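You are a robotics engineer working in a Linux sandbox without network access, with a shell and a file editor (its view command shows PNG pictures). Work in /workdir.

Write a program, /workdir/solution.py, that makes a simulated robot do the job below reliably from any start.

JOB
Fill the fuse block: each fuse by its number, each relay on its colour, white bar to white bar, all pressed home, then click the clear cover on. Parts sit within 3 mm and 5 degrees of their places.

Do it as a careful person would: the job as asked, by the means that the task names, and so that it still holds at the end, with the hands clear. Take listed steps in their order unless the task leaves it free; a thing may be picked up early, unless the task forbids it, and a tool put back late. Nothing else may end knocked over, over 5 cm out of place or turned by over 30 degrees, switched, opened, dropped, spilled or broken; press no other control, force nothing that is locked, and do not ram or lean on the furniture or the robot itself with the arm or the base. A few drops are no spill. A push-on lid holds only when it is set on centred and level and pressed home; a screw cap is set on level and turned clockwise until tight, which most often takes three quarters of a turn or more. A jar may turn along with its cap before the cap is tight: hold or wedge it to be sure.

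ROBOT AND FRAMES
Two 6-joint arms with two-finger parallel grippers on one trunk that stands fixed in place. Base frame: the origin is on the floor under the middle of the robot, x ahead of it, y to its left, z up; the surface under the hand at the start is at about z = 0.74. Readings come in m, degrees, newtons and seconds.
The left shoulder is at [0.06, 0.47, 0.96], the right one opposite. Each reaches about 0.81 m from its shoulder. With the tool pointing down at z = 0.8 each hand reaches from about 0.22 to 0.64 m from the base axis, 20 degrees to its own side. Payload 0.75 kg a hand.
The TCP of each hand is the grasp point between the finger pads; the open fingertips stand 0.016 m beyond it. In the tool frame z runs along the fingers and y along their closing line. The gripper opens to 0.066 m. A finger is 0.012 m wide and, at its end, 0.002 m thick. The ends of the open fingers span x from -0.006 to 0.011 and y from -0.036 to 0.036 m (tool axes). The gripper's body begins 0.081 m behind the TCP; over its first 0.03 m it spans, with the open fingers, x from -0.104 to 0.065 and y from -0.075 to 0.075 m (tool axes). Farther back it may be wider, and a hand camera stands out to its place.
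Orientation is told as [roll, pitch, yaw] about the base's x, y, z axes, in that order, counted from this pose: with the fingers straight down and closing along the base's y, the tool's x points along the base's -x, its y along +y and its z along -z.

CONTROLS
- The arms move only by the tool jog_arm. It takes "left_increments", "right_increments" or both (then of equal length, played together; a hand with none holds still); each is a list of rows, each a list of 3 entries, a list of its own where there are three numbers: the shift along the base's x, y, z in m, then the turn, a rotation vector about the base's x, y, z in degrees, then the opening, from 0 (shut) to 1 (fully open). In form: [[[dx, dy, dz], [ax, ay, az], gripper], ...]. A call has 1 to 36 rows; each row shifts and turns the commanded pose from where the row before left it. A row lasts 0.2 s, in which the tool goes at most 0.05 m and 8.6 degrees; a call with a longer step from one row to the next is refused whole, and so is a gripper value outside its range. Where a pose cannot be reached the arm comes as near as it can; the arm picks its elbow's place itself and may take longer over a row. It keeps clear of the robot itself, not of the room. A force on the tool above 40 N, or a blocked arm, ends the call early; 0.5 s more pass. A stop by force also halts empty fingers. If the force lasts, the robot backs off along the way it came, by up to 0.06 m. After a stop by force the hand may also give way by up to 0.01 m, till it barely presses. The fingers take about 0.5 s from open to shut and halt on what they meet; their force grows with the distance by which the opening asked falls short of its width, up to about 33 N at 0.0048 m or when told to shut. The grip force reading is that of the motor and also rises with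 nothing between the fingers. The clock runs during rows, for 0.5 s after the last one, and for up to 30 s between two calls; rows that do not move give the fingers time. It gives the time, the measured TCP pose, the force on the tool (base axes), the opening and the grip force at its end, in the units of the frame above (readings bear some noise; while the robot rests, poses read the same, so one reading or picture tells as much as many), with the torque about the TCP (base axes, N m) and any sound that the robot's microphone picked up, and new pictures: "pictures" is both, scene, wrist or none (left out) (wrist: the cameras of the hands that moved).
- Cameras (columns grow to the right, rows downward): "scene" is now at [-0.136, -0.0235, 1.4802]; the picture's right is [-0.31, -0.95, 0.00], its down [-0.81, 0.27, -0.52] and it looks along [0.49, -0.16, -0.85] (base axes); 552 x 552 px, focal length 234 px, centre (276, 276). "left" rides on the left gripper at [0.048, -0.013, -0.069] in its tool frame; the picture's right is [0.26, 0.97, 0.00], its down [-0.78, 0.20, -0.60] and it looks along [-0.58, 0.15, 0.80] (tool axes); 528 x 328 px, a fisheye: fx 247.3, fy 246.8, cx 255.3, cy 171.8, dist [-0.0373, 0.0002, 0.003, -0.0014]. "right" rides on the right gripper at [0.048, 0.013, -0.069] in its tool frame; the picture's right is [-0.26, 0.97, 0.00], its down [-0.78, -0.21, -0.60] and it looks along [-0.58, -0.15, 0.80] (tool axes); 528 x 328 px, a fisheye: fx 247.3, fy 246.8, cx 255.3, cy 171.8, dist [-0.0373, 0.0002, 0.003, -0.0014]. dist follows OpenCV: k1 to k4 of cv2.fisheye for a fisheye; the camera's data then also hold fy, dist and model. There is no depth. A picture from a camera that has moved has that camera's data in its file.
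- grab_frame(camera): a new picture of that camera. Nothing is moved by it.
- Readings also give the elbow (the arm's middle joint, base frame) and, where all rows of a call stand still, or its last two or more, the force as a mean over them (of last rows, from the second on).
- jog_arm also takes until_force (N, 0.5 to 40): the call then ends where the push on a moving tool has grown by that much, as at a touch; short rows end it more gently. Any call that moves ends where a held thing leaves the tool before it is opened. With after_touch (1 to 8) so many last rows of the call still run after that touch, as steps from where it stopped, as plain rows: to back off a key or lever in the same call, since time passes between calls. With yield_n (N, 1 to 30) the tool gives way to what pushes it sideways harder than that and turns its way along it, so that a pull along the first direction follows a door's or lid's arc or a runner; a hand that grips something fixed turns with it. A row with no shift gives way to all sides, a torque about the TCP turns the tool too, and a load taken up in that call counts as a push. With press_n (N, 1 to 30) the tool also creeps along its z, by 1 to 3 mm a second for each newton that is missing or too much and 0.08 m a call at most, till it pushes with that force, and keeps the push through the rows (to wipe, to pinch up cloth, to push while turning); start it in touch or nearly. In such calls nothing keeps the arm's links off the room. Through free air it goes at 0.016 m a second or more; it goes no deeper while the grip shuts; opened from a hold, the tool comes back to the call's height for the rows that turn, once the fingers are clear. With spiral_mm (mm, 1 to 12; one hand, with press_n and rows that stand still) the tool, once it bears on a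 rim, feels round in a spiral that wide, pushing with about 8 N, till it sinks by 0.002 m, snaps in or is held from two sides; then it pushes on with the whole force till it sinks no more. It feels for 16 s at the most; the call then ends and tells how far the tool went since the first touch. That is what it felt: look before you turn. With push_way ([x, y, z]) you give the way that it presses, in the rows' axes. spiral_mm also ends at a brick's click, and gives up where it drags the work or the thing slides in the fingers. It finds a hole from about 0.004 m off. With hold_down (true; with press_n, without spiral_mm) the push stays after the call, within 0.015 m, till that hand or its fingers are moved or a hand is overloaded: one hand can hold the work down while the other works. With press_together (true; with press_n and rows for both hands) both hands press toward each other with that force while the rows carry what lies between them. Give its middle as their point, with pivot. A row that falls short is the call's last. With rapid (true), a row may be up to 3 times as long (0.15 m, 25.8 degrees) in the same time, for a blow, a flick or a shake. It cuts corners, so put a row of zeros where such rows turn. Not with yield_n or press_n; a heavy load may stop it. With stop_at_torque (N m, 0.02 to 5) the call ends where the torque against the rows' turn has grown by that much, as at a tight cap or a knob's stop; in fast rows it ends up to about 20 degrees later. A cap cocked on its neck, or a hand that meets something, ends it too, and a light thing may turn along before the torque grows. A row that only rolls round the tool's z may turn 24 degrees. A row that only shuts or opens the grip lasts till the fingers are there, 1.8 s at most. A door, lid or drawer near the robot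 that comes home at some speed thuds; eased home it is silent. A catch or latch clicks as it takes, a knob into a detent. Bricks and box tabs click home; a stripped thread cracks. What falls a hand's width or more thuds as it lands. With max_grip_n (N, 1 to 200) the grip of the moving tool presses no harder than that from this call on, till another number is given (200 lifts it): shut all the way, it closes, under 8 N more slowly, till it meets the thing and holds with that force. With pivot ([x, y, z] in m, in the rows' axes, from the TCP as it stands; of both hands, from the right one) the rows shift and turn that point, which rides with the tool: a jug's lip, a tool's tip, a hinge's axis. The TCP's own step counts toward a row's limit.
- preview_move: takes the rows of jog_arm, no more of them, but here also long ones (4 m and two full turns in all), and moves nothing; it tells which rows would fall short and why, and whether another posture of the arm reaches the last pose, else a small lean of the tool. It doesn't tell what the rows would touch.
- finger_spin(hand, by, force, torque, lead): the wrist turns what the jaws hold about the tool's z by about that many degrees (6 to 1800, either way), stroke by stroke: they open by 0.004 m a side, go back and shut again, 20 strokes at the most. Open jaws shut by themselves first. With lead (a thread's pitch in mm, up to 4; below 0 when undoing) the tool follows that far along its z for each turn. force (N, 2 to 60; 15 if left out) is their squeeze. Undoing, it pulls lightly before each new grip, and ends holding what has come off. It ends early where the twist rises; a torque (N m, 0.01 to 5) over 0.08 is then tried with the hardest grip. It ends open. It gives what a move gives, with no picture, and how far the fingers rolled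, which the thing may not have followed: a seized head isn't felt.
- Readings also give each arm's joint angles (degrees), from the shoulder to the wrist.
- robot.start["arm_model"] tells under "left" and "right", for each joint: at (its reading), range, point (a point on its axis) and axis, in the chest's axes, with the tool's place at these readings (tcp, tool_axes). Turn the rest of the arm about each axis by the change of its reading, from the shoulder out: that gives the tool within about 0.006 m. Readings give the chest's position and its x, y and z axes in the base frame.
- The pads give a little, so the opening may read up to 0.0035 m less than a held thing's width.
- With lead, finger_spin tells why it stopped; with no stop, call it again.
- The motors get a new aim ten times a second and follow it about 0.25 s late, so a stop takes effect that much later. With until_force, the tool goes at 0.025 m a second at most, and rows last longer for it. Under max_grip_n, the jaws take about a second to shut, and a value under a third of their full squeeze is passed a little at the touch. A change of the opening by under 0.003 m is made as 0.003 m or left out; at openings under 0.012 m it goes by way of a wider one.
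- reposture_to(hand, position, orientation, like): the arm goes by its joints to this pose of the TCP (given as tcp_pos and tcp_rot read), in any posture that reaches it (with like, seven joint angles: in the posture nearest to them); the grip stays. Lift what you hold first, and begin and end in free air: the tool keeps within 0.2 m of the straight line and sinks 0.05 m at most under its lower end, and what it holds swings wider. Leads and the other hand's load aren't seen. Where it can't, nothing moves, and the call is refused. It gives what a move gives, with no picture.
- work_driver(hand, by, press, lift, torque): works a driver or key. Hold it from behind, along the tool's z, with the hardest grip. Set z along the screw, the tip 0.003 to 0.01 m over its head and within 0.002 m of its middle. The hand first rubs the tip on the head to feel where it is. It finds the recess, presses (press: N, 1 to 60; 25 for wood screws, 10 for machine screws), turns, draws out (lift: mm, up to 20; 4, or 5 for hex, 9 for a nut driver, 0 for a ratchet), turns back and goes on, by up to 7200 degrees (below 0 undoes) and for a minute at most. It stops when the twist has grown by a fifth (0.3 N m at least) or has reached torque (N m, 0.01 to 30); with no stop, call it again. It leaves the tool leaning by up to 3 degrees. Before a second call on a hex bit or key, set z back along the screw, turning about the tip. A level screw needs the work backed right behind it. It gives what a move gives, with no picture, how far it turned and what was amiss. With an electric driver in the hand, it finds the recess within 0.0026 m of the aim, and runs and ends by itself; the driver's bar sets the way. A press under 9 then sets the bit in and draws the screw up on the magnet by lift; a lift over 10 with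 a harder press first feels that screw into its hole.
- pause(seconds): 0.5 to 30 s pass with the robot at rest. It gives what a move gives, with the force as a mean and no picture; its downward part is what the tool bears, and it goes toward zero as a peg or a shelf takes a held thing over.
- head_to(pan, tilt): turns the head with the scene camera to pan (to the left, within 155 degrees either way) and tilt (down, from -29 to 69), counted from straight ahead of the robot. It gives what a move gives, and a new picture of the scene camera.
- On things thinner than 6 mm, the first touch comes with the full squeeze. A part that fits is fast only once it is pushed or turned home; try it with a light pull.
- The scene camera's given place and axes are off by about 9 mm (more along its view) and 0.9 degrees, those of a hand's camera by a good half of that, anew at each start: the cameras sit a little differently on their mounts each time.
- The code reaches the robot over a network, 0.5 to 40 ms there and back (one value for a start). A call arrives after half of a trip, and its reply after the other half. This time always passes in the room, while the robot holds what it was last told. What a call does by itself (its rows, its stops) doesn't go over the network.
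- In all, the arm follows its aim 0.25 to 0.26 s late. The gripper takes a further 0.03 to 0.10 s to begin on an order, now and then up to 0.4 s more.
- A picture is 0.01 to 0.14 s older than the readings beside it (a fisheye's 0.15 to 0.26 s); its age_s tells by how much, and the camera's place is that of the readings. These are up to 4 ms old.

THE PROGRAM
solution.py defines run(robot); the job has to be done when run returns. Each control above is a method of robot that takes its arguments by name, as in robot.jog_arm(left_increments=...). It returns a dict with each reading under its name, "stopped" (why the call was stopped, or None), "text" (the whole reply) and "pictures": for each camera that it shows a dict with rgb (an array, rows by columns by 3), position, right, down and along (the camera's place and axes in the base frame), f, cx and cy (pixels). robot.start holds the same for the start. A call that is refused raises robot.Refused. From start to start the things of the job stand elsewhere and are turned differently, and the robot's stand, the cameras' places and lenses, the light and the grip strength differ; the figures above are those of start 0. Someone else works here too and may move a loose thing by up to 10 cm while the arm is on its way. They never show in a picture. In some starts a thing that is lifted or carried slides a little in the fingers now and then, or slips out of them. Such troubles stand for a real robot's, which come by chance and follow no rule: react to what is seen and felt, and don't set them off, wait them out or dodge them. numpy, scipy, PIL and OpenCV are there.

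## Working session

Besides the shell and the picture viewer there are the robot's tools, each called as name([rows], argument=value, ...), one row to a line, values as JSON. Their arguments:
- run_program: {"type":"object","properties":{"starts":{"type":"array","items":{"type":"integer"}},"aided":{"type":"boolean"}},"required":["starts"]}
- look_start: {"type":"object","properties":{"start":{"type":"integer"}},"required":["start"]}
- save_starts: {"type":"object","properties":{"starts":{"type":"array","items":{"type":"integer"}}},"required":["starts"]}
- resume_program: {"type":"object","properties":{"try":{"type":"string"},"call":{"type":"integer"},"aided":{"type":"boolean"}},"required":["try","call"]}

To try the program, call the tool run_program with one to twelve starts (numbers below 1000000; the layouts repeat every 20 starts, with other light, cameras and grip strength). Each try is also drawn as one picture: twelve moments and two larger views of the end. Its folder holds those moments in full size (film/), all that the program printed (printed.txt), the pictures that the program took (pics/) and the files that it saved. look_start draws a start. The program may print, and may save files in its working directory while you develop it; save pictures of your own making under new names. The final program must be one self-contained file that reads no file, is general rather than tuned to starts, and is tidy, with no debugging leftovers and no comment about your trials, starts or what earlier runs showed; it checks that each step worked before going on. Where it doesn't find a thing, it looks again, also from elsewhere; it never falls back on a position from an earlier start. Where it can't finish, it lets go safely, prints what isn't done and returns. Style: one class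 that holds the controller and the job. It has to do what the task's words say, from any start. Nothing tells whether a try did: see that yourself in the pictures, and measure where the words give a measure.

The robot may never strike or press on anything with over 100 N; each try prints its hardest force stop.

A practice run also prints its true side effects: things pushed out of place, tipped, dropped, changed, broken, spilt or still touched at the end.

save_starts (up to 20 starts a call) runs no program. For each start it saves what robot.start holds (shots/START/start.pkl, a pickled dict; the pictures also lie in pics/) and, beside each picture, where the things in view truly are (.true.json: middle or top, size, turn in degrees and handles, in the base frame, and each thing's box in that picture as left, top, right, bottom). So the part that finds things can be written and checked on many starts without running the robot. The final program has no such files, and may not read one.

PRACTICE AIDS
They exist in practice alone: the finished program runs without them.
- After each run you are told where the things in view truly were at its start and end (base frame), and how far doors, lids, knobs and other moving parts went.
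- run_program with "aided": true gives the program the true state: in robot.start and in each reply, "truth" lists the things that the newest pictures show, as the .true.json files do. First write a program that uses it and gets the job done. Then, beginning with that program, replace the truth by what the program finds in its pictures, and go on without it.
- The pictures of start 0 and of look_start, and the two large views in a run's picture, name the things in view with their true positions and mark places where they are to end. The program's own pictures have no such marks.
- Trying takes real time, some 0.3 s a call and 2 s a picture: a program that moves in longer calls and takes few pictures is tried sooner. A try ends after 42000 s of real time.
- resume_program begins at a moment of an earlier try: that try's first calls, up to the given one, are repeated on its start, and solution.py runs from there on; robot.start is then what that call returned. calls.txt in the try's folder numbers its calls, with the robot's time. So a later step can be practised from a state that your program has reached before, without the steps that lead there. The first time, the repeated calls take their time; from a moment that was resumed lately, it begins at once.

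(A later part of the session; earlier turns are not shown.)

```bash
cd /workdir; cat lg.sh; grep -n -i "force on the tool passed" runs/040_start22[12]/calls.txt runs/040_start22[12]/log.txt | cut -c1-220 | head; python3 sm.py 040 | cut -c1-200 | head -50
```

```text
#!/bin/sh
# compact log: lg.sh RUN [from-line] [count]
sed -e 's/the commanded pose now lies on the row.s line, as far along as the tool got//; s/the force on the tool changed by as much as was asked/touch/; s/the commanded pose is now the measured one//; s/  */ /g; s/\[ /[/g; s/ \]/]/g; s/check_hold/hold/' runs/$1/log.txt | tail -n +${2:-1} | head -${3:-60} | cut -c1-${4:-230}
runs/040_start221/log.txt:40:   [83] stopped in row 3 (left hand): the force on the tool passed its limit at 40 N (the readings are from after the stop); the commanded pose is now the measured one
runs/040_start221/log.txt:41:   [87] stopped in row 1 (left hand): the force on the tool passed its limit at 40 N (the readings are from after the stop); the commanded pose is now the measured one
runs/040_start221/log.txt:42:!! 87 RuntimeError('the left arm was stopped: stopped in row 1 (left hand): the force on the tool passed its limit at 40 N (the readings are from after the stop); the commanded pose is now th
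runs/040_start222/log.txt:145:   [308] stopped in row 6 (right hand): the force on the tool passed its limit at 40 N (the readings are from after the stop); the commanded pose is now the measured one
== 040_start206 end t=1222 calls 752 cpu 61 | feed p90 [1.  0.9 1.2] max [2.  1.6 2.8] clicks 23,18,23,28,23,28,23,23,28,18,18 circles 3 E0 [-0.8 -0.5 -0.6] share min 0.4
    plan green fuse [231. 142. 752.] lead 0.16 err [-1. -1.6 -0.3] tilt 89/87 NONE
    plan green fuse [238. 146. 750.] lead 0.27 err [-1.3 -1.8 -0.9] tilt 88/88 NONE
    [597] left hand OOR: row 1 (row 1: the arm would meet the robot's body; short by 0.007 m and 0.0 degrees)
    !! 599 ('the left arm does not reach there') <inspect 571 t=905 green fuse
== 040_start221 end t=1021 calls 666 cpu 41 | feed p90 [1.2 1.2 1.4] max [1.4 2.2 3. ] clicks 23,28,23,23,23,28,23,28,23,23,18 circles 8 E0 [ 7.55  1.6  -0.5 ] share min 0.42
    plan green fuse [215. 169. 744.] lead 0.18 err [5.6 0.6 -0.1] tilt 90/88 NONE
    [83] stopped in row 3 (left hand): the force on the tool passed its limit at 40 N  after the stop); the comman
    [87] stopped in row 1 (left hand): the force on the tool passed its limit at 40 N  after the stop); the comman
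    !! 87 ('the left arm was stopped: stopped in row 1 (left hand): the force on the tool passed its limit at 40 N (the readings are f <lay 80 t=168 left
== 040_start222 end t=1230 calls 746 cpu 45 | feed p90 [1.5 1.4 4.7] max [ 3.9  5.5 16.8] clicks 23,23,23,23,28,23,23,28,28,42,23 circles 15 E0 [-6.    0.15 -0.55] share min 0.38
    [308] stopped in row 6 (right hand): the force on the tool passed its limit at 40 N  after the stop); the comm
    refit 314 check_hold sc 0.48 [-0.6 -1.5 -1.3] [0. -0.1 -0.1] err [-5.3 -2.7 7.8] tilt 1/11 was [-5.6 -1.2 9.1] t 1/11
    [349] stopped in row 21 (right hand): the held thing left the tool; the commanded pose is now the measured one
    !! 349 ('the right arm did not get through: stopped in row 21 (right hand): the held thing left the tool; the commanded pose is no <lay 347 t=561 right
    !! 352 ('the yellow fuse has slipped from the right hand') <lay 347 t=561 right
== 040_start223 end t=1027 calls 673 cpu 44 | feed p90 [0.9 0.9 1.6] max [1.6 1.6 2.7] clicks 14,28,18,18,18,23,28,23,28,28,18 circles 5 E0 [ 4.9 -2.9 -0.5] share min 0.37
== 040_start226 end t=1347 calls 782 cpu 67 | feed p90 [1.1 1.1 1.4] max [1.9 1.6 2.9] clicks 23,18,28,14,18,23,23,28,28,28,28 circles 13 E0 [-0.45 -0.9  -0.6 ] share min 0.4
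    plan green fuse [232. 141. 752.] lead 0.11 err [-0.8 -2.4 -0.5] tilt 87/87 NONE
    plan green fuse [232. 145. 750.] lead 0.20 err [-0.5 -2.1 -0.9] tilt 90/88 NONE
    refit 249 check_hold sc 0.32 [-0.2 3.1 1.5] [0. -0. -0.1] err [6.7 -0.5 2.2] tilt 0/2 was [3.6 -0.6 0.7] t 0/2
    plan green fuse [239. 147. 750.] lead 0.23 err [-0.9 -1.6 -0.5] tilt 89/88 NONE
    [724] stopped in row 8 (right hand): the held thing left the tool; the commanded pose is now the measured one
    !! 724 ('the cover has slipped from the right hand') <close_cover 705 t=1200
== 040_start241 end t=947 calls 618 cpu 38 | feed p90 [1.1 1.5 1.4] max [2.4 3.3 2.2] clicks 18,23,18,23,23,23,23,28,28,28,23 circles 9 E0 [ 7.9   0.7  -0.75] share min 0.42
    plan green fuse [215. 169. 744.] lead 0.15 err [5.6 0.5 0.1] tilt 90/88 NONE
```

```bash
cd /workdir && ./lg.sh 040_start221 18 36 250; echo; ./lg.sh 040_start222 132 34 250
```

```text
 bear 45 6 [-0.8 -0.8 2.8] [0. -0.1 -0.] F [-4. 5. 12.] 
 bear 46 6 [-7.3 -1.2 2.8] [0.2 0.4 -0.5] F [-8. 7. 12.] 
 bear 47 6 [-5.3 -1.1 2.7] [0. 0.2 -0.5] F [-8. 8. 12.] 
 bear 48 6 [-8.7 -2. 2.9] [0.1 0.4 -0.7] F [-10. 7. 12.] 
 bear 49 6 [-8.6 -3.2 3.] [0. 0.4 -0.7] F [-8. 6. 12.] 
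 bear 50 6 [-8.2 -3.3 2.8] [-0.1 0.3 -0.7] F [-9. 5. 12.] 
 bear 51 6 [-10.8 -3.6 2.7] [-0.1 0.6 -0.9] F [-10. 7. 14.] 
 bear 52 6 [-11.3 -4.5 2.8] [-0.2 0.6 -0.9] F [-10. 6. 14.] 
 bear 53 6 [-9.5 -4.3 2.9] [-0.1 0.4 -0.8] F [-10. 6. 13.] 
 bear 54 6 [-9.9 -4. 2.8] [-0.1 0.4 -0.9] F [-10. 6. 12.] 
 bear 55 6 [-11. -4.5 2.8] [-0.1 0.5 -0.9] F [-10. 6. 14.] 
inspect 57 t=134 green fuse
 found green fuse [265. 169. 744.] lead 0.35 err [6.8 1.6 -0.1] tilt 90/88
 plan green fuse [265. 169. 744.] lead 0.35 err [6.8 1.6 -0.1] tilt 90/88 l LAY c8.5 lean10 sz29+15 roll0 bite9
pick 63 t=149 green fuse
 refit 65 pick sc 0.92 [0. -0.1 0.5] [-0.6 -0. 0.] err [6.6 1.1 -0.1] tilt 90/88 was [6.8 1.6 -0.1] t 90/88
 feed 72 n4 [-0.5 0.8 -3.] [-0.2 -0.2 0.1]
 take 73 [1.1 -1.1 -2.6] [0.1 -0.1 0.4] w 27.8 F [-5.8 11.2 14.2]
 feed 78 n5 [-0.3 0.7 0.7] [-0.2 -0.2 0.2]
 refit 80 hold sc 0.76 [1.4 -0.1 0.1] [0. 0. 0.] err [5.7 0.9 -1.4] tilt 90/88 was [5.8 1.1 -0.] t 90/88
lay 80 t=168 left
 refit 82 hold sc 0.71 [0.7 -0. -0.1] [0. 0. 0.] err [6. 1.6 -2.5] tilt 90/88 was [6. 1.5 -1.8] t 90/88
 [83] stopped in row 3 (left hand): the force on the tool passed its limit at 40 N (the readings are from after the stop); 
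 [87] stopped in row 1 (left hand): the force on the tool passed its limit at 40 N (the readings are from after the stop); 
!! 87 RuntimeError('the left arm was stopped: stopped in row 1 (left hand): the force on the tool passed its limit at 40 N (the readings are from after the stop); ')
lay 90 t=178 left
 refit 92 hold sc 0.86 [-0.1 -0.1 -0.2] [-0. 0.1 0.] err [5.6 0.9 -2.] tilt 90/87 was [5.7 0.7 -2.1] t 90/87
 feed 95 n2 [1.2 -0.8 -0.1] [0.2 0.3 0.2]
inspect 98 t=188 green fuse
 found green fuse [279. 267. 744.] lead 0.41 err [6. 2.4 -0.2] tilt 90/88
 plan green fuse [279. 267. 744.] lead 0.41 err [6. 2.4 -0.2] tilt 90/88 l direct c2.9 lean0 sz29+15 roll0 bite7
pick 104 t=207 green fuse
 refit 106 pick sc 0.69 [0.1 -0.1 -0.1] [-0.2 0. 0.] err [5.9 2.5 -0.3] tilt 90/88 was [6. 2.4 -0.2] t 90/88
 feed 117 n4 [0.3 -1.2 -1.8] [0.2 0.1 -0.4]
 take 118 [0.3 -1. -1.7] [0.2 0.1 -0.4] w 27.8 F [-1.9 5.3 13.7]
 feed 121 n3 [1.3 -0.8 -0.2] [0.3 0.3 -0.1]

 bear 283 0 [-1.1 0.2 -0.5] [0.2 0. 0.] F [-3. -3. 6.] 
 plan yellow fuse [248. -60. 776.] lead 0.05 err [-7. 4.3 -1.2] tilt 1/1 r direct c1.2 lean1 sz8+15 roll0 bite11
pick 286 t=436 yellow fuse
 refit 288 pick sc 0.69 [-2.6 -3.6 -0.5] [0.2 0.9 -8.1] err [-6.6 -0.2 -1.7] tilt 2/1 was [-7. 4.3 -1.2] t 1/1
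 feed 295 n4 [0.3 -0.5 0.1] [-0. 0.1 -0.]
 take 296 [0.5 0.3 0.3] [-0. 0.4 0.2] w 7.9 F [-2. -5. 4.]
 feed 298 n2 [-0.1 -0.1 12.5] [-0.1 0.1 0.1]
 bear 299 -20 30.7 [-2. 4. 7.1] [0.2 -0. -0.7] F [0. 5. -23.] 
 feed 301 n2 [-3.9 0.1 12.6] [0.2 -0.3 -0.3]
 bear 302 -20 30.7 [-4.4 1.8 12.3] [-0.2 0.4 -0.3] F [3. 13. -25.] 
 feed 304 n2 [-3.4 3.4 12.4] [-0.3 -0.3 -0.2]
 bear 305 -20 30.7 [-1.8 1.5 20.7] [-0.3 0.1 -0.5] F [2. 9. -25.] 
 feed 307 n2 [-1.9 1.9 12.1] [-0.7 0.1 -0.2]
 [308] stopped in row 6 (right hand): the force on the tool passed its limit at 40 N (the readings are from after the stop); 
 bear 308 -20 30.7 [-1. 0.3 22.6] [-0.2 0.4 1.3] F [1. 3. 2.] 
 feed 312 n4 [2.3 -5.5 -16.8] [1.6 -0.6 0.]
 refit 314 hold sc 0.48 [-0.6 -1.5 -1.3] [0. -0.1 -0.1] err [-5.3 -2.7 7.8] tilt 1/11 was [-5.6 -1.2 9.1] t 1/11
survey 314 t=482
 found brown relay [320. -1. 778.] lead 0.39 err [-4.8 0.4 0.] tilt 0/0
 found green relay [358. 105. 766.] lead 0.45 err [-6.5 0.8 -0.1] tilt 90/90
 found grey relay [321. -50. 778.] lead 0.26 err [-4.8 0.5 0.1] tilt 0/0
 found blue relay [319. 49. 778.] lead 0.35 err [-5.6 0.3 0.] tilt 0/0
 found orange fuse [225. 39. 776.] lead 0.25 err [-6. -0.8 -1.] tilt 0/0
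lay 347 t=561 right
 [349] stopped in row 21 (right hand): the held thing left the tool; 
!! 349 RuntimeError('the right arm did not get through: stopped in row 21 (right hand): the held thing left the tool; ')
!! 352 RuntimeError('the yellow fuse has slipped from the right hand')
survey 355 t=580
 found brown relay [320. -0. 778.] lead 0.41 err [-4.8 0.5 0.1] tilt 0/0
 found green relay [358. 104. 766.] lead 0.57 err [-6.4 0.3 0.1] tilt 90/90
 found grey relay [321. -51. 778.] lead 0.29 err [-5. 0.4 0.1] tilt 0/0
 found blue relay [319. 49. 778.] lead 0.27 err [-5.7 -0. 0.1] tilt 0/0
 found orange fuse [225. 39. 776.] lead 0.32 err [-6. -0.6 -1.] tilt 0/0
 found yellow fuse [240. 256. 744.] lead 0.25 err [-7.6 -0.6 0.4] tilt 90/88
```

```bash
cd /workdir && cat src/5_control.py
```

```text
# ------------------------------------------------------------------------------------------------------------- the job

SAFE_LEVEL = .835  # nothing on the board reaches this high, but for the cover once it is off its stand
HOVER = .05  # how far before a grasp the hand lines up
LAST_LOOK = shift([-.012, 0, -.055])  # where it stops to look before that
SPARE = .008  # how far the fingers open to let a thing go
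DRAG_WIDTH, DRAG_HOVER = .007, .07
PARKED = {'left': pose(spin(Z * -30 * DEG) @ DOWN, (.29, .36, .97)),
          'right': pose(spin(Z * 15 * DEG) @ DOWN, (.31, -.40, .97))}
# A part is handed over with its top turned up and toward the right arm, and its x toward the left hand's fingertips.
ACROSS = unit(np.array([.12, 1, 0]))
MEETING = pose(np.c_[-unit(Z + ACROSS), np.cross(ACROSS, Z), unit(Z - ACROSS)], (.33, 0, .87))
FROM_THE_TOP = gripping(-Z, -X, np.zeros(3))
# Swings of the joints: a spiral of the fingertips that grows to a millimetre, and a twisting to and fro.
SPIRAL = np.array([(.2 + .8 * t) * MM / .22 * np.array([0, 0, 0, np.cos(8 * np.pi * t), np.sin(8 * np.pi * t), 0])
                   for t in np.arange(1, 33) / 32])
WIGGLE = np.array([[0, 0, 0, 0, 0, turn * DEG] for turn in (-8, -8, 0, 8, 8, 0) * 5])
MOST_STEPS, MOST_SETBACKS = 200, 30
ARM_SPREAD = np.r_[np.array([1, 1.5, 1.5, 2, 2.5, 2.5]) * DEG, [4 * MM] * 3, [.6 * DEG] * 3]
VIEW_SPREAD = np.diag(np.r_[[.35 * MM] * 3, [.12 * DEG] * 3] ** 2)

# Looks as (x, y on the board in mm, side of the camera round the board's z, slant, distance), in degrees and mm.
SURVEY = {'right': [(0, 0, -90, 20, 230), (-20, 10, -10, 35, 190), (0, 10, 70, 20, 210), (170, 0, -130, 25, 240),
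                    (-160, -20, -90, 25, 210), (-150, 90, -30, 35, 210), (-130, 110, 50, 25, 210)],
          'left': [(-170, 0, -90, 20, 230), (-200, 80, -150, 35, 210), (-270, -30, 150, 25, 210),
                   (-290, 60, -90, 25, 220), (-340, 70, 170, 35, 210), (-390, -30, -60, 15, 220),
                   (-400, 70, -100, 30, 220), (-390, 10, 70, 30, 210)]}
BLOCK_LOOKS = [(0, 0, -90, 25, 200), (-30, 0, 0, 40, 180), (0, 10, 80, 30, 200), (30, 0, -160, 35, 180)]
COVER_LOOKS = [(0, 0, side, 25, 250) for side in (-90, -170, 10, 80)]
WIDE_SURVEY = {'right': [(x, y, side, 25, 240) for x in (-200, -70, 70, 220) for y, side in ((-60, 0), (170, -80))],
               'left': [(x, y, side, 25, 240) for x in (-560, -470, -340, -220)
                        for y, side in ((-50, 180), (150, -90))]}


class FuseBlockJob:
    """Drives the two arms and does the job. A step that fails raises RuntimeError with the reason."""

    def __init__(self, robot):
        self.robot, self.reply = robot, robot.start
        self.aim = {hand: self.told(hand) for hand in SIDE}
        self.grip = {hand: 1. for hand in SIDE}
        self.bias = {hand: np.zeros(6) for hand in SIDE}  # learnt part of the gap between the joints' aims and angles
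        self.offset = {hand: np.zeros(6) for hand in SIDE}  # true joint angles less their readings
        self.mount = {hand: camera_mount(hand) for hand in SIDE}
        self.gains = {hand: 1 for hand in SIDE}  # the cameras' white balance
        self.place = {'board': None, 'block': None}
        self.doubt = np.diag(np.r_[ARM_SPREAD, ARM_SPREAD, np.ones(12)] ** 2)  # of offsets, mounts and places
        self.edges = {'board': BOARD_EDGES, 'block': block_edges([None] * len(SOCKETS))}
        self.parts, self.bad_places, self.basin = [], [], BASIN_ABOUT
        self.held = {hand: None for hand in SIDE}
        self.surveyed = self.covered = self.cover_away = False
        self.cover_stand = None  # the cover's first pose, in the board's frame
        self.setbacks = 0

    # ------------------------------------------------------------------------------------------------------- the arms

    def told(self, hand):
        turn = Rotation.from_euler('xyz', self.reply[hand + '_tcp_rot'], degrees=True).as_matrix()
        return pose(turn @ DOWN, self.reply[hand + '_tcp_pos'])

    def solve(self, hand, T):
        """The joint angles for a pose, or for the nearest one toward the shoulder."""
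        inward = unit((shoulder(hand) - T[:3, 3] + .2 * T[:3, 2]))
        for back in np.arange(0, .05, .001):
            q = joints(hand, shift(inward * back) @ T)
            if q is not None:
                return q
        raise RuntimeError(f'the {hand} arm does not reach there')

    def under_basin(self, points, flare=0):
        """Whether any of some points lies under the basin's rim, or within a wall that flares up to that rim."""
        at = carry(inverse(self.place['board']), points) - self.basin
        return ((at[:, 2] < 2 * MM) & (length(at[:, :2]) < BASIN_RADIUS + 2 * MM + flare * at[:, 2])).any()

    def leeway(self, hand, T, points):
        """How far the joints stay from their ends at a tool pose; below zero if some points meet the base or basin."""
        q = joints(hand, T)
        if q is None:
            return -1
        both = np.array([q, q - self.offset[hand]])
        if self.under_basin(carry(T, points), BASIN_FLARE) or gap(carry(T, points), [BASE_PLATE]).min() < .008 \
                or gap(carry(forward(hand, both[1]), points), [BASE_GUARD]).min() < 0:
            return -1
        return min((both - JOINT_RANGE[0]).min(), (JOINT_RANGE[1] - both).min(), (q[2] - 25 * DEG) / 2)

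    def angles(self, hand):
        return self.solve(hand, self.told(hand))

    def tool(self, hand):
        return forward(hand, self.angles(hand) + self.offset[hand])

    def width(self, hand):
        return self.reply[hand + '_grip_width']

    def reposture(self, hand, T):
        """Goes to a pose in free air, which also makes the arm's aim known."""
        turn = Rotation.from_matrix(T[:3, :3] @ DOWN).as_euler('xyz', degrees=True)
        self.reply = self.robot.reposture_to(hand=hand, position=T[:3, 3].tolist(), orientation=turn.tolist())
        self.aim[hand] = self.told(hand) if self.reply['stopped'] else T

    def send(self, hand, aims, still=0, pictures='none'):
        """Plays the rows that lead through some aims; gives the reason of a stop, or None."""
        rows = []
        for T in aims:
            step, turn = T[:3, 3] - self.aim[hand][:3, 3], rotvec(T[:3, :3] @ self.aim[hand][:3, :3].T) / DEG
            count = int(max(length(step) / .049, length(turn) / 8.5)) + 1
            rows += [[(step / count).tolist(), (turn / count).tolist(), self.grip[hand]]] * count
            self.aim[hand] = T
        rows += [[[0, 0, 0], [0, 0, 0], self.grip[hand]]] * still
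        for k in range(0, len(rows), 36):
            self.reply = self.robot.jog_arm(**{hand + '_increments': rows[k:k + 36]}, pictures=pictures)
            if 'out of reach' in self.reply['text']:
                self.aim[hand] = self.told(hand)
                raise RuntimeError(f'the {hand} arm does not reach there')
            if self.reply['stopped']:
                self.aim[hand] = self.told(hand)
                return self.reply['stopped']
        return None

    def lead(self, hand, q, way):
        """The aim that brings the joints to q against gravity and their friction, when they move this way."""
        T, screws = chain(hand, q)
        lever = (screws[:3] + np.cross(screws[3:].T, T[:3, 3] - .1 * T[:3, 2]).T)[2]
        sag = np.array([.05, 2.55 * lever[1], 1.85 * lever[2], 0, .05, 0])
        friction = np.array([.27, 1.6 * abs(lever[1]), .45, .15, .13, .22])
        return forward(hand, q + self.bias[hand] + (sag + friction * np.clip(way, -1, 1)) * DEG)

    def learn(self, hand, goal, moved_joints):
        self.bias[hand] += .4 * moved_joints * np.clip(goal - self.angles(hand), -.6 * DEG, .6 * DEG)

    def through(self, hand, poses):
        """Sends the tool through true poses; gives the reason of a stop, or None."""
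        path = [self.angles(hand)] + [self.solve(hand, T) - self.offset[hand] for T in poses]
        ways = [(q - path[max(k - 5, 0)]) / (.1 * DEG) for k, q in enumerate(path)]
        stop = self.send(hand, [self.lead(hand, q, way) for q, way in zip(path[1:], ways[1:])])
        self.learn(hand, path[-1], (np.abs(ways[-1]) > 1) & (not stop))
        return stop

    def glide(self, hand, T, step=.01):
        """Moves the tool along a straight line."""
        start = self.tool(hand)
        way, turn = T[:3, 3] - start[:3, 3], rotvec(T[:3, :3] @ start[:3, :3].T)
        count = int(max(length(way) / step, length(turn) / (6 * DEG))) + 1
        self.through(hand, [pose(spin(turn * t) @ start[:3, :3], start[:3, 3] + way * t)
                            for t in np.arange(1, count + 1) / count])

    def feed(self, hand, T, way):
        """Moves the tool to a pose in short steps along a way, till something stops it; gives how much is left."""
        def left():
            return (T[:3, 3] - self.tool(hand)[:3, 3]) @ way

        for back in np.linspace(left(), 0, int(abs(left()) / (4.5 * MM)) + 2)[1:]:
            for _ in range(2):
                self.glide(hand, shift(-back * way) @ T)
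                if left() < back + (3 if back else 1.5) * MM:
                    break
            else:
                break
        return left()

    def bulk(self, hand):
        """Points on the hand and on what it holds, in the tool frame."""
        held, points = self.held[hand], hand_points(OPEN * self.grip[hand])
        return np.vstack([points, carry(held.hold, held.points)]) if held else points

    def safe_level(self):
        return SAFE_LEVEL + .05 * (self.cover_away and not self.held['right'])

    def lift_to_safety(self, hand, T):
        """The pose above T at which the hand and what it holds clear everything."""
        return shift(Z * max(0, self.safe_level() - carry(T, self.bulk(hand))[:, 2].min())) @ T

    def travel(self, hand, T):
        """Moves the tool up, over everything and down to a pose."""
        start, end = self.lift_to_safety(hand, self.tool(hand)), self.lift_to_safety(hand, T)
        first, last = self.solve(hand, start), self.solve(hand, end)
        count = int(max(np.abs(last - first).max() / (7.5 * DEG), length(end[:3, 3] - start[:3, 3]) / .035)) + 1
        path = [start]
        for t in np.arange(1, count + 1) / count:
            over = forward(hand, first + (last - first) * t)
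            over[2, 3] = start[2, 3] + (end[2, 3] - start[2, 3]) * t
            path.append(self.lift_to_safety(hand, over))
        if end[2, 3] > T[2, 3] + .005:
            path += [end] + [shift(Z * (end[2, 3] - T[2, 3]) * t) @ T for t in (.6, .25, 0)]
        stop = self.through(hand, path + [T])
        if stop or length(self.tool(hand)[:3, 3] - T[:3, 3]) > .025:
            raise RuntimeError(f'the {hand} arm did not get through: {stop}')

    def settle(self, hand, T, within):
        """Works the joints through their friction till the tool stands at a pose."""
        goal = self.solve(hand, T) - self.offset[hand]
        for _ in range(5):
            off = untwist(inverse(T) @ self.tool(hand))
            if length(off[:3] * [1, 1, .5]) < within and length(off[3:]) < DEG:
                return
            wrong = goal - self.angles(hand)
            moving = np.abs(wrong) > np.array([.07, .07, .07, .2, .15, .3]) * DEG
            aim = np.where(moving, self.solve(hand, self.lead(hand, goal, np.sign(wrong))),
                           self.solve(hand, self.aim[hand]))
            stop = self.send(hand, [forward(hand, aim)])
            if stop:
                raise RuntimeError(f'the {hand} arm was stopped: {stop}')
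            self.learn(hand, goal, moving)

    def fingers(self, hand, width):
        self.grip[hand] = min(1., width / OPEN)
        self.send(hand, [], still=1)

    def park(self, hand):
        if length(self.tool(hand)[:3, 3] - PARKED[hand][:3, 3]) > .04:
            self.travel(hand, PARKED[hand])

    # --------------------------------------------------------------------------------------------------------- seeing

    def look(self, hand):
        """A view from a hand's camera, taken at rest."""
        for _ in range(4):
            before = self.told(hand)
            self.send(hand, [], still=1, pictures='wrist')
            change = untwist(inverse(before) @ self.told(hand))
            if length(change[:3]) < 1.5 * MM and length(change[3:]) < .5 * DEG:
                break
        view = make_view(self.reply['pictures'][hand], hand, self.width(hand))
        view.q, view.gains = self.angles(hand) if view.q is None else view.q, self.gains[hand]
        self.update_eye(view)
        return view

    def update_eye(self, view):
        view.eye = forward(view.hand, view.q + self.offset[view.hand]) @ self.mount[view.hand]
        mask_fingers(view, self.mount[view.hand])

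    def floor(self):
        return moved(self.place['board'], [TABLE, BOARD])

    def solids(self, without=None):
        """The boxes of all that stands on the table."""
        boxes = moved(self.place['board'], RACKS)
        if self.place['block'] is not None:
            boxes += moved(self.place['block'], BLOCK)
        for part in self.parts:
            if part is not without and part.seated:
                boxes += moved(self.socket(part), SHAPE[part.kind].boxes[:1])
            elif part is not without and part.pose is not None:
                boxes += moved(part.pose, SHAPE[part.kind].boxes)
        return boxes

    def socket(self, part):
        _, x, y = SOCKETS[part.number]
        return self.place['block'] @ shift([x * MM, y * MM, SHAPE[part.kind].half[2] + .2 * MM])

    def viewpoint(self, hand, target, side, slant, distance):
        """The tool pose that shows a target above the fingertips from one side; None if the arm cannot go there."""
        R = spin(Z * (side - 180) * DEG) @ spin(Y * (28 - slant) * DEG) @ DOWN
        lens = self.mount[hand][:3, 3]
        T = pose(R, target - R @ (lens + unit(TIP - lens) * distance))
        points = carry(T, self.bulk(hand))
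        free = points[:, 2].min() > self.safe_level() - .04 and gap(points, self.solids() + [BASE_PLATE]).min() > .018 \
            and gap(points, moved(self.place['board'], [BEYOND])).min() > 0
        return T if free and self.leeway(hand, T, self.bulk(hand)) > 6 * DEG else None

    def sweep(self, looks, about=np.zeros(3)):
        """Takes each of the looks, or the nearest that the arm can take, at places counted from a point on the board.

        After each setback they are taken from a somewhat different side.
        """
        views, board = [], self.place['board']
        yaw = np.arctan2(board[1, 0], board[0, 0]) / DEG + (0, 20, -20)[self.setbacks % 3]
        changes = sorted(((turn, lean, back) for turn in range(-75, 76, 15) for lean in (-10, 0, 10, 20, 30)
                          for back in (0, 30, 60)), key=lambda c: abs(c[0]) / 15 + abs(c[1]) / 7 + c[2] / 25)
        for hand, rows in looks.items():
            self.park(OTHER[hand])
            self.grip[hand] = 0. if self.held[hand] else 1.
            for x, y, side, slant, distance in rows:
                target = carry(board, about + [x * MM, y * MM, .01])
                poses = (self.viewpoint(hand, target, yaw + side + turn, slant + lean, (distance + back) * MM)
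                         for turn, lean, back in changes)
                T = next((T for T in poses if T is not None), None)
                if T is not None and self.attempt(self.travel, hand, T):
                    views.append(self.look(hand))
        return views

    def loosen(self, name, sideways, upward, yaw):
        """Allows that the board or the block has moved by so many millimetres and degrees."""
        k = 24 + 6 * list(self.place).index(name)
        self.doubt[k:k + 6, k:k + 6] += np.diag(np.square([sideways * MM, sideways * MM, upward * MM, 0, 0, yaw * DEG]))

    def guess(self, name, T, sideways, yaw):
        """Starts the place of the board or the block anew."""
        k = 24 + 6 * list(self.place).index(name)
        self.place[name], self.doubt[k:k + 6], self.doubt[:, k:k + 6] = T, 0, 0
        self.doubt[k + 3, k + 3] = self.doubt[k + 4, k + 4] = (.05 * DEG) ** 2
        self.loosen(name, sideways, .2, yaw)

    def calibrate(self, views, names, reaches, keep=True):
        """Fits the arms' offsets, the cameras' mounts and the things' places to the edges in some views.

        Gives for each thing the share of its edges in sight that were found.
        """
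        prior, total = np.linalg.inv(self.doubt), np.zeros(36)
        screens = [BASE_PLATE] + self.solids()[len(RACKS):]
        for reach in reaches:
            H, b, tally = prior.copy(), -prior @ total, {name: np.array([0, 30]) for name in names}
            for view, name in ((view, name) for view in views for name in names):
                back = inverse(self.place[name])
                if name == 'block' and length(carry(back, view.eye[:3, 3])) > .3:
                    continue
                held = self.held[view.hand]
                boxes = moved(view.eye @ inverse(self.mount[view.hand]) @ held.hold, held.boxes) if held else []
                moves, offset, count = trace(view, self.place[name], self.edges[name], reach, screens + boxes,
                                             name == 'board')
                tally[name] += (np.abs(offset) < 1.2).sum(), count
                if len(offset) < 15:
                    continue
                weight = 1 / (1 + (offset / (.35 * reach)) ** 2) ** 2 / (.5 * reach) ** 2
                firm, from_camera = moves.T @ (moves * weight[:, None]), adjoint(back @ view.eye)
                soft = np.linalg.inv(np.eye(6) + firm @ from_camera @ VIEW_SPREAD @ from_camera.T)
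                A, k, j = np.zeros((6, 36)), 12 * list(SIDE).index(view.hand), 24 + 6 * list(self.place).index(name)
                A[:, k:k + 6] = -adjoint(back) @ chain(view.hand, view.q + self.offset[view.hand])[1]
                A[:, k + 6:k + 12], A[:, j:j + 6] = -from_camera, np.eye(6)
                H, b = H + A.T @ soft @ firm @ A, b + A.T @ soft @ moves.T @ (weight * offset)
            step = np.linalg.solve(H, b)
            total += step
            for hand, change in zip(SIDE, step[:24].reshape(2, 12)):
                self.offset[hand] = self.offset[hand] + change[:6]
                self.mount[hand] = self.mount[hand] @ twist(change[6:])
            for name, change in zip(self.place, step[24:].reshape(2, 6)):
                if self.place[name] is not None:
                    self.place[name] = self.place[name] @ twist(change)
            for view in views:
                self.update_eye(view)
        if keep:
            self.doubt = np.linalg.inv(H)
        return {name: found / count for name, (found, count) in tally.items()}

    def survey(self):
        """Finds the board, the block and the parts, and calibrates the arms on the way."""
        for hand in SIDE:
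            self.park(hand)
        scene = make_view(self.robot.head_to(pan=-15, tilt=55)['pictures']['scene'])
        before = inverse(self.place['board']) @ self.place['block'] if self.parts else None
        self.place['board'] = scan_board([scene], BOARD_SEARCH, range(-30, 31, 2))
        views = self.sweep(SURVEY)
        for reaches in ((26, 22, 18, 14, 10, 7, 5, 4, 3), (10, 7, 5, 4, 3)):
            self.guess('board', scan_board(views, self.place['board'], range(-4, 5)), 20, 3)
            share = self.calibrate(views, ['board'], reaches, keep=False)['board']
        if share < .3:
            raise RuntimeError('the work board is not found')
        above = self.place['board'] @ shift(Z * BLOCK_HEIGHT)
        near = [view for view in views if view.hand == 'right' and length(view.eye[:3, 3] - above[:3, 3]) < .35]
        for T in ([] if before is None else [self.place['board'] @ before]) + [None]:
            self.guess('block', scan_block(near, above, .26) if T is None else T, 3, 2)
            if self.calibrate(views, ['board', 'block'], (5, 4, 3), keep=False)['block'] > .45:
                break
        if not self.parts:
            colours = read_colours(near, self.place['block'])
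            self.edges['block'] = block_edges([MARKS[kind][colour] for (kind, _, _), colour in zip(SOCKETS, colours)])
            self.parts = [Record(number=k, kind=SOCKETS[k][0], colour=colour, name=f'{colour} {SOCKETS[k][0]}',
                                 pose=None, lead=0, least=.55, seated=False, checked=False, decoys=[], failed=[])
                          for k, colour in enumerate(colours)]
        if self.calibrate(views, ['board', 'block'], (3, 2, 2))['block'] < .25:
            raise RuntimeError('the fuse block is not found')
        self.gains = {hand: colour_gains([v for v in views if v.hand == hand], self.place['board']) for hand in SIDE}
        for view in views:
            view.gains = self.gains[view.hand]
        self.find_basin([view for view in views if view.hand == 'left'])
        loose = [part for part in self.parts[::-1]
                 if not part.seated and not any(held and held.part is part for held in self.held.values())]
        self.find_parts(views, loose)
        missing = [part for part in loose if part.pose is None]
        if missing:
            self.find_parts(views + self.sweep(WIDE_SURVEY), missing)
        for part in missing:
            if part.pose is None:
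                part.decoys, part.least = [], .47
        self.surveyed = True

    def find_basin(self, views):
        about = BASIN_ABOUT + lattice(range(-30, 31, 10), range(-16, 17, 8), [0]).reshape(-1, 3) * MM
        R, rim = np.tile(np.eye(3), (len(about), 1, 1)), by_edges(BASIN_EDGES, None, [])
        firm = stiffness(R[:, 2], 10, .3, .05, .05)
        _, p, score = fit(views, R, carry(self.place['board'], about), firm, (5, 4, 3, 2), rim)
        self.basin = self.on_board(shift(p[score.argmax()]))

    def find_parts(self, views, missing, around=None):
        """Looks in some views for parts: all over the bench, or round one point."""
        rim, levels = carry(self.place['board'], self.basin + BASIN_EDGES.at), [-5, 4, 14, 24, 33, 44]
        for view in views:
            cv2.fillPoly(view.clear, [sight(view, rim).round().astype(np.int32)], 0)
        grid = lattice(np.arange(-620, 340, 4), np.arange(-125, 250, 4), levels) * MM
        if around is not None:
            grid = lattice(*[np.arange(-132, 133, 4)] * 2, levels) * MM
            grid += carry(inverse(self.place['board']), around) * [1, 1, 0]
        spots = painted_spots(views, carry(self.place['board'], grid), {part.colour for part in missing})
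        for part in missing:
            part.pose = None
        for part in missing:
            solids, best, tried = self.solids(part), part.least, 0
            for point in sorted(spots[part.colour], key=lambda p: around is not None and length(p - around) > .02):
                chosen = best_views(views, point, 6)
                if len(chosen) < 2 or gap(point, solids[len(RACKS):]) < 1 * MM:
                    continue
                T, score, lead = fit_part(chosen, part, point, self.place['board'], solids)
                score -= .3 * (around is None and any(length(T[:3, 3] - p) < .015 for p in part.decoys))
                if score > best and gap(T[:3, 3], solids) > 2 * MM:
                    best, part.pose, part.lead = score, T, lead
                tried += 1
                if tried == 8 or best > .8:
                    break
```

```bash
cd /workdir && cat jl.py | head -30; cat dev.py | head -60; sed -n 78,90p runs/040_start221/calls.txt | cut -c1-200; ls runs/040_start221 | head -30
```

```text
import sys
from job import *
from dev import *
np.set_printoptions(precision=2,suppress=True,linewidth=200)
def told(r,h): return pose(Rotation.from_euler('xyz',r[h+'_tcp_rot'],degrees=True).as_matrix()@DOWN,r[h+'_tcp_pos'])
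def series(run,h):
    C=calls(run); aim=None; out=[]; prev=None
    for i,(n,kw,r) in enumerate(C):
        if h+'_tcp_pos' not in r: continue
        if n=='reposture_to' and kw['hand']==h: aim=pose(Rotation.from_euler('xyz',kw['orientation'],degrees=True).as_matrix()@DOWN,kw['position']); ok=True
        aims=[]
        if n=='jog_arm' and h+'_increments' in kw and aim is not None:
            a0=aim
            for d,a,g in kw[h+'_increments']: aim=pose(spin(np.array(a)*DEG)@aim[:3,:3],aim[:3,3]+d); aims.append(aim)
            if r['stopped']: aim=told(r,h); ok=False
            qa=joints(h,aim); q=joints(h,told(r,h))
            if qa is not None and q is not None: out.append(Record(i=i,n=len(aims),qa=qa,q=q,qr=np.array(r[h+'_joint angles'])[[0,1,3,4,5,6]]*DEG,q0=prev,qa0=joints(h,a0),ok=ok,F=np.array(r[h+'_contact_force']),w=r[h+'_grip_width'],aims=aims,T=told(r,h),kw=kw))
        prev=joints(h,told(r,h))
    return out
if __name__=='__main__':
    for s in series(sys.argv[1],sys.argv[2]):
        if int(sys.argv[3])<=s.i<=int(sys.argv[4]): print(s.i,'%2d'%s.n,'daim',(s.qa-s.qa0)/DEG,'dq',(s.q-s.q0)/DEG,'aim-q',(s.qa-s.q)/DEG)
import pickle,numpy as np
np.set_printoptions(suppress=True,linewidth=170,precision=1)
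PLAIN=('time','left_','right_','left joints','right joints','chest','head pan','stops so far')
class Spy:
    """Wraps the robot: logs every call and prints unusual lines of the reply."""
    def __init__(s,robot,quiet=False): s._r=robot; s.start=robot.start; s.Refused=robot.Refused; s.n=0; s.f=open('calls.pkl','wb'); s.quiet=quiet; pickle.dump(('start',{},robot.start),s.f)
    def __getattr__(s,name):
        def call(**kw):
            r=getattr(s._r,name)(**kw); s.n+=1; pickle.dump((name,kw,r),s.f); s.f.flush()
            odd=[l for l in r.get('text','').split('\n') if l.strip() and not l.startswith(PLAIN) and 'picture' not in l[:40]]
            if odd and not s.quiet and name!='grab_frame': print('  [%d]'%s.n,' | '.join(odd)[:330])
            return r
        return call
def calls(run):
    f=open(f'/workdir/runs/{run}/calls.pkl','rb'); out=[]
    while True:
        try: out.append(pickle.load(f))
        except EOFError: return out
def true(reply,key):
    return [(t['centre'],t['yaw'],t['tilt']) for t in reply.get('truth',[]) if key in t['name']]
def calls_here():
    import os; return calls(os.path.basename(os.getcwd()))
NAME={'thirty':'green fuse','twenty':'yellow fuse','fifty':'red fuse','sixty':'blue fuse','forty':'orange fuse','blue':'blue relay','grey':'grey relay','green':'green relay','brown':'brown relay'}
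def true_parts(TR): return [(NAME[t['name'].split()[0]],t) for t in TR if 'amp fuse' in t['name'] or 'cube relay' in t['name']]
def report(s,TR):
    import job as J
    b=[t for t in TR if t['name']=='fuse block'][0]; B=s.place['block']; d=J.carry(B,[0,-.007,-.017])-b['centre']
    print('block err',d*1000,'yaw %.1f/%s'%(np.degrees(np.arctan2(B[1,0],B[0,0])),b['yaw']),*[s.offset[h]/J.DEG for h in J.SIDE])
    for p in s.parts:
        if p.pose is None: print(p.name,'MISSING'); continue
        c=J.carry(p.pose,[0,0,-J.SHAPE[p.kind].pin_length/2]); t=min((t for n,t in true_parts(TR) if n==p.name),key=lambda t:J.length(c-t['centre'])); e=(c-t['centre']-d)*1000; tilt=np.degrees(np.arccos(p.pose[2,2]))
        if J.length(e)>2.5 or abs(tilt-t['tilt'])>6 or p.score<.7 or p.lead<.05: print(' ',p.name,'sc %.2f lead %.2f'%(p.score,p.lead),e,'%.0f/%d'%(tilt,t['tilt']))
class Replay:
    """Plays logged replies back in order."""
    class Refused(Exception): pass
    def __init__(s,run,at=0): s.log=calls(run); s.start=s.log[at][2]; s.n=at; s.truth=[]
    def __getattr__(s,name):
        def call(**kw):
            s.n+=1; assert s.log[s.n][0]==name,(s.n,name,s.log[s.n][0]); r=s.log[s.n][2]; s.truth=r.get('truth') or s.truth; return r
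        return call
78 165.8 s jog_arm
79 167.7 s jog_arm
80 168.4 s jog_arm
81 170.7 s jog_arm
82 171.3 s jog_arm
83 172.8 s jog_arm
84 173.5 s jog_arm
85 174.2 s jog_arm
86 174.9 s jog_arm
87 175.9 s jog_arm
88 176.7 s reposture_to
89 177.6 s jog_arm
90 178.3 s reposture_to
calls.pkl
calls.txt
covers
crops
film
film.png
finds
log.txt
pics
printed.txt
solution.py
st_0002.pkl
st_0034.pkl
st_0057.pkl
st_0080.pkl
st_0090.pkl
st_0098.pkl
st_0123.pkl
st_0146.pkl
st_0163.pkl
st_0177.pkl
st_0197.pkl
st_0213.pkl
st_0234.pkl
st_0256.pkl
st_0277.pkl
st_0296.pkl
st_0310.pkl
st_0327.pkl
st_0341.pkl
```

```bash
cd /workdir && sed -n 1,217p src/1_geometry.py
```

```text
"""Fills the fuse block with its fuses and relays and clicks the cover on.

The hand cameras first calibrate both arms against the work board and the block. Upright parts are taken from above by
the right hand. Lying parts are taken by the left hand and handed over, after being laid down anew where need be.
The right hand feels each part into its socket, presses it home and looks whether it sits.

Poses are 4 x 4 matrices in metres. A part's frame has its origin in the middle of its body and z away from its pins.
"""
from contextlib import suppress
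from itertools import product
from types import SimpleNamespace as Record

import cv2
import numpy as np
from scipy import ndimage
from scipy.spatial.transform import Rotation

MM, DEG = 1e-3, np.pi / 180
X, Y, Z = np.eye(3)


# ---------------------------------------------------------------------------------------------------------- geometry

def pose(R=np.eye(3), p=(0, 0, 0)):
    T = np.eye(4)
    T[:3, :3], T[:3, 3] = R, p
    return T


def shift(p):
    return pose(p=p)


def spin(v):
    return cv2.Rodrigues(np.asarray(v, float))[0]


def rotvec(R):
    return Rotation.from_matrix(R).as_rotvec()


def twist(v):
    return pose(spin(v[3:]), v[:3])


def untwist(T):
    return np.r_[T[:3, 3], rotvec(T[:3, :3])]


def inverse(T):
    return pose(T[:3, :3].T, -T[:3, :3].T @ T[:3, 3])


def carry(T, points):
    return np.asarray(points) @ T[:3, :3].T + T[:3, 3]


def adjoint(T):
    R = T[:3, :3]
    return np.block([[R, np.cross(T[:3, 3], R.T).T], [np.zeros((3, 3)), R]])


def length(v):
    return np.sqrt((v * v).sum(-1))


def unit(v):
    return v / (length(v)[..., None] + 1e-12)


def angle(a, b):
    return np.arccos(np.clip(a @ b, -1, 1))


def squared_up(R):
    u, _, v = np.linalg.svd(R)
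    return u @ v


def lattice(*axes):
    return np.stack(np.meshgrid(*axes, indexing='ij'), -1)


def box(low, high, frame=np.eye(4)):
    """A box between two corners, given in millimetres in a frame."""
    low, high = np.array(low) * MM, np.array(high) * MM
    return Record(pose=frame @ shift((low + high) / 2), half=np.abs(high - low) / 2)


def moved(T, boxes):
    return [Record(pose=T @ b.pose, half=b.half) for b in boxes]


def gap(points, boxes):
    """The distance of each point from the nearest box, below zero inside one."""
    nearest = np.ones(points.shape[:-1])
    for b in boxes:
        out = np.abs(carry(inverse(b.pose), points)) - b.half
        nearest = np.minimum(nearest, length(np.maximum(out, 0)) + np.minimum(out.max(-1), 0))
    return nearest


def behind(points, eye, half):
    """Whether a box about the origin stands between each point and the eye."""
    a, b = (-half - points) / (eye - points + 1e-12), (half - points) / (eye - points + 1e-12)
    return np.maximum(np.minimum(a, b).max(-1), 0) < np.minimum(np.maximum(a, b).min(-1), 1)


def hidden(points, eye, boxes):
    out = np.zeros(points.shape[:-1], bool)
    for b in boxes:
        T = inverse(b.pose)
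        out |= behind(carry(T, points), carry(T, eye), b.half - 1.5 * MM)
    return out


def edge_set(rows):
    """Points on edges, each with its direction, the normals of its two faces and the step of colour across it."""
    return Record(**dict(zip(('at', 'along', 'first', 'second', 'step'), map(np.array, zip(*rows)))))


def wire(b, spacing, step=(0, 0, 0)):
    """Rows for edge_set along the twelve edges of a box that is square to its frame."""
    rows = []
    for along, first, second in ((X, Y, Z), (Y, Z, X), (Z, X, Y)):
        count = max(2, round(2 * b.half @ along / spacing))
        rows += [(b.pose[:3, 3] + b.half * (i * first + j * second + t * along), along, i * first, j * second, step)
                 for i in (-1, 1) for j in (-1, 1) for t in (np.arange(count) + .5) / count * 1.8 - .9]
    return rows


def border(x, y, width, height, spacing, step, sides=(X, -X, Y, -Y), z=0):
    """Rows for edge_set round a flat rectangle, given in millimetres."""
    rows, half = [], np.array([width, height, 0]) / 2
    for out in sides:
        along = np.cross(Z, out)
        count = max(1, int(2 * half @ np.abs(along) / spacing))
        rows += [(([x, y, z] + half * (out + t * along)) * MM, along, out, out, step)
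                 for t in (np.arange(count) + .5) / count * 2 - 1]
    return rows


# ---------------------------------------------------------------------------------------------------------- the robot

SIDE = {'right': 1, 'left': -1}
OTHER = {'right': 'left', 'left': 'right'}
JOINT_POINTS = np.array([[0, 0, 0], [0, 0, 0], [.0595, 0, .3], [.0595, 0, .5], [.0595, 0, .6], [.0595, 0, .7]])
JOINT_RANGE = np.array([[-175, -104, 2, -175, -105, -175], [175, 70, 178, 175, 126, 175]]) * DEG
JOINT_STIFFNESS = np.array([240, 240, 240, 100, 100, 100])  # N m a radian
OPEN = .066
TIP = np.array([3.6, 0, 15.7]) * MM  # the middle between the fingertips, in the tool frame
DOWN = np.diag([-1., 1, -1])  # the tool's axes at roll, pitch and yaw zero
BASE_PLATE = box((-300, -700, 600), (168, 700, 820))
BASE_GUARD = box((-300, -700, 600), (183, 700, 842))  # the arms halt where their readings put them in here


def shoulder(hand):
    return np.array([.0603, -.47 * SIDE[hand], .96])


def chain(hand, q):
    """The tool's pose at joint angles q, and the six joints' screws."""
    T, screws = shift(shoulder(hand)), []
    for axis, point, turn in zip((SIDE[hand] * Z, Y, Y, SIDE[hand] * Z, Y, SIDE[hand] * Z), JOINT_POINTS, q):
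        (a, b, c), (x, y, z), R = T[:3, :3] @ axis, carry(T, point), spin(axis * turn)
        screws.append((y * c - z * b, z * a - x * c, x * b - y * a, a, b, c))
        T = T @ pose(R, point - R @ point)
    return T @ shift([.0595, 0, .7998]), np.array(screws).T


def forward(hand, q):
    return chain(hand, q)[0]


def joints(hand, T):
    """The joint angles, elbow up, that put the tool at T; None beyond the arm's length."""
    wrist = T[:3, 3] - .1998 * T[:3, 2] - shoulder(hand)
    span, upper, fore, side = length(wrist), np.hypot(.0595, .3), .3, SIDE[hand]
    if not .1 < span < upper + fore - .0003:
        return None
    yaw, slope = np.arctan2(wrist[1], wrist[0]), np.arctan2(length(wrist[:2]), wrist[2])
    first = slope - np.arccos((upper ** 2 + span ** 2 - fore ** 2) / (2 * upper * span)) - np.arctan2(.0595, .3)
    second = slope + np.arccos((fore ** 2 + span ** 2 - upper ** 2) / (2 * fore * span))
    M = (spin(Z * yaw) @ spin(Y * second)).T @ T[:3, :3]
    return np.array([side * yaw, first, second - first, side * np.arctan2(M[1, 2], M[0, 2]), angle(M[2], Z),
                     side * np.arctan2(M[2, 1], -M[2, 0])])


def camera_mount(hand):
    s = SIDE[hand]
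    axes = [[-.2565 * s, .9666, 0], [-.776, -.206 * s, -.597], [-.5765, -.153 * s, .8027]]
    return pose(squared_up(np.array(axes).T), [.0477, .0128 * s, -.069])


def finger_points(width, depths, across=2):
    """Points on both fingers at some depths from their tips (mm), in the tool frame."""
    return np.array([[[x, side * (width / 2 / MM + y), 15.7 - d] for d in depths for y in (.103 * d, 1.9 + .446 * d)
                      for x in np.linspace(-1.33 - .365 * d, 8.6 + .196 * d, across)] for side in (-1, 1)]) * MM


GRIPPER_BODY = np.vstack([lattice(*(np.linspace(a, b, 4) for a, b in zip(low, high))).reshape(-1, 3) * MM
                          for low, high in (((-35, -75, -111), (30, 75, -81)), ((35, -35, -100), (68, 35, -64)),
                                            ((-104, -40, -150), (-35, 40, -102)))])


def hand_points(width):
    fingers = finger_points(width, (0, 4, 8, 13, 18, 24, 32, 42, 52, 62, 72, 82), 3)
    return np.vstack([*fingers, GRIPPER_BODY])


def gripping(approach, closing, tip):
    """The tool pose with its fingertips at a point."""
    R = np.c_[np.cross(closing, approach), closing, approach]
    return pose(R, tip - R @ TIP)
```

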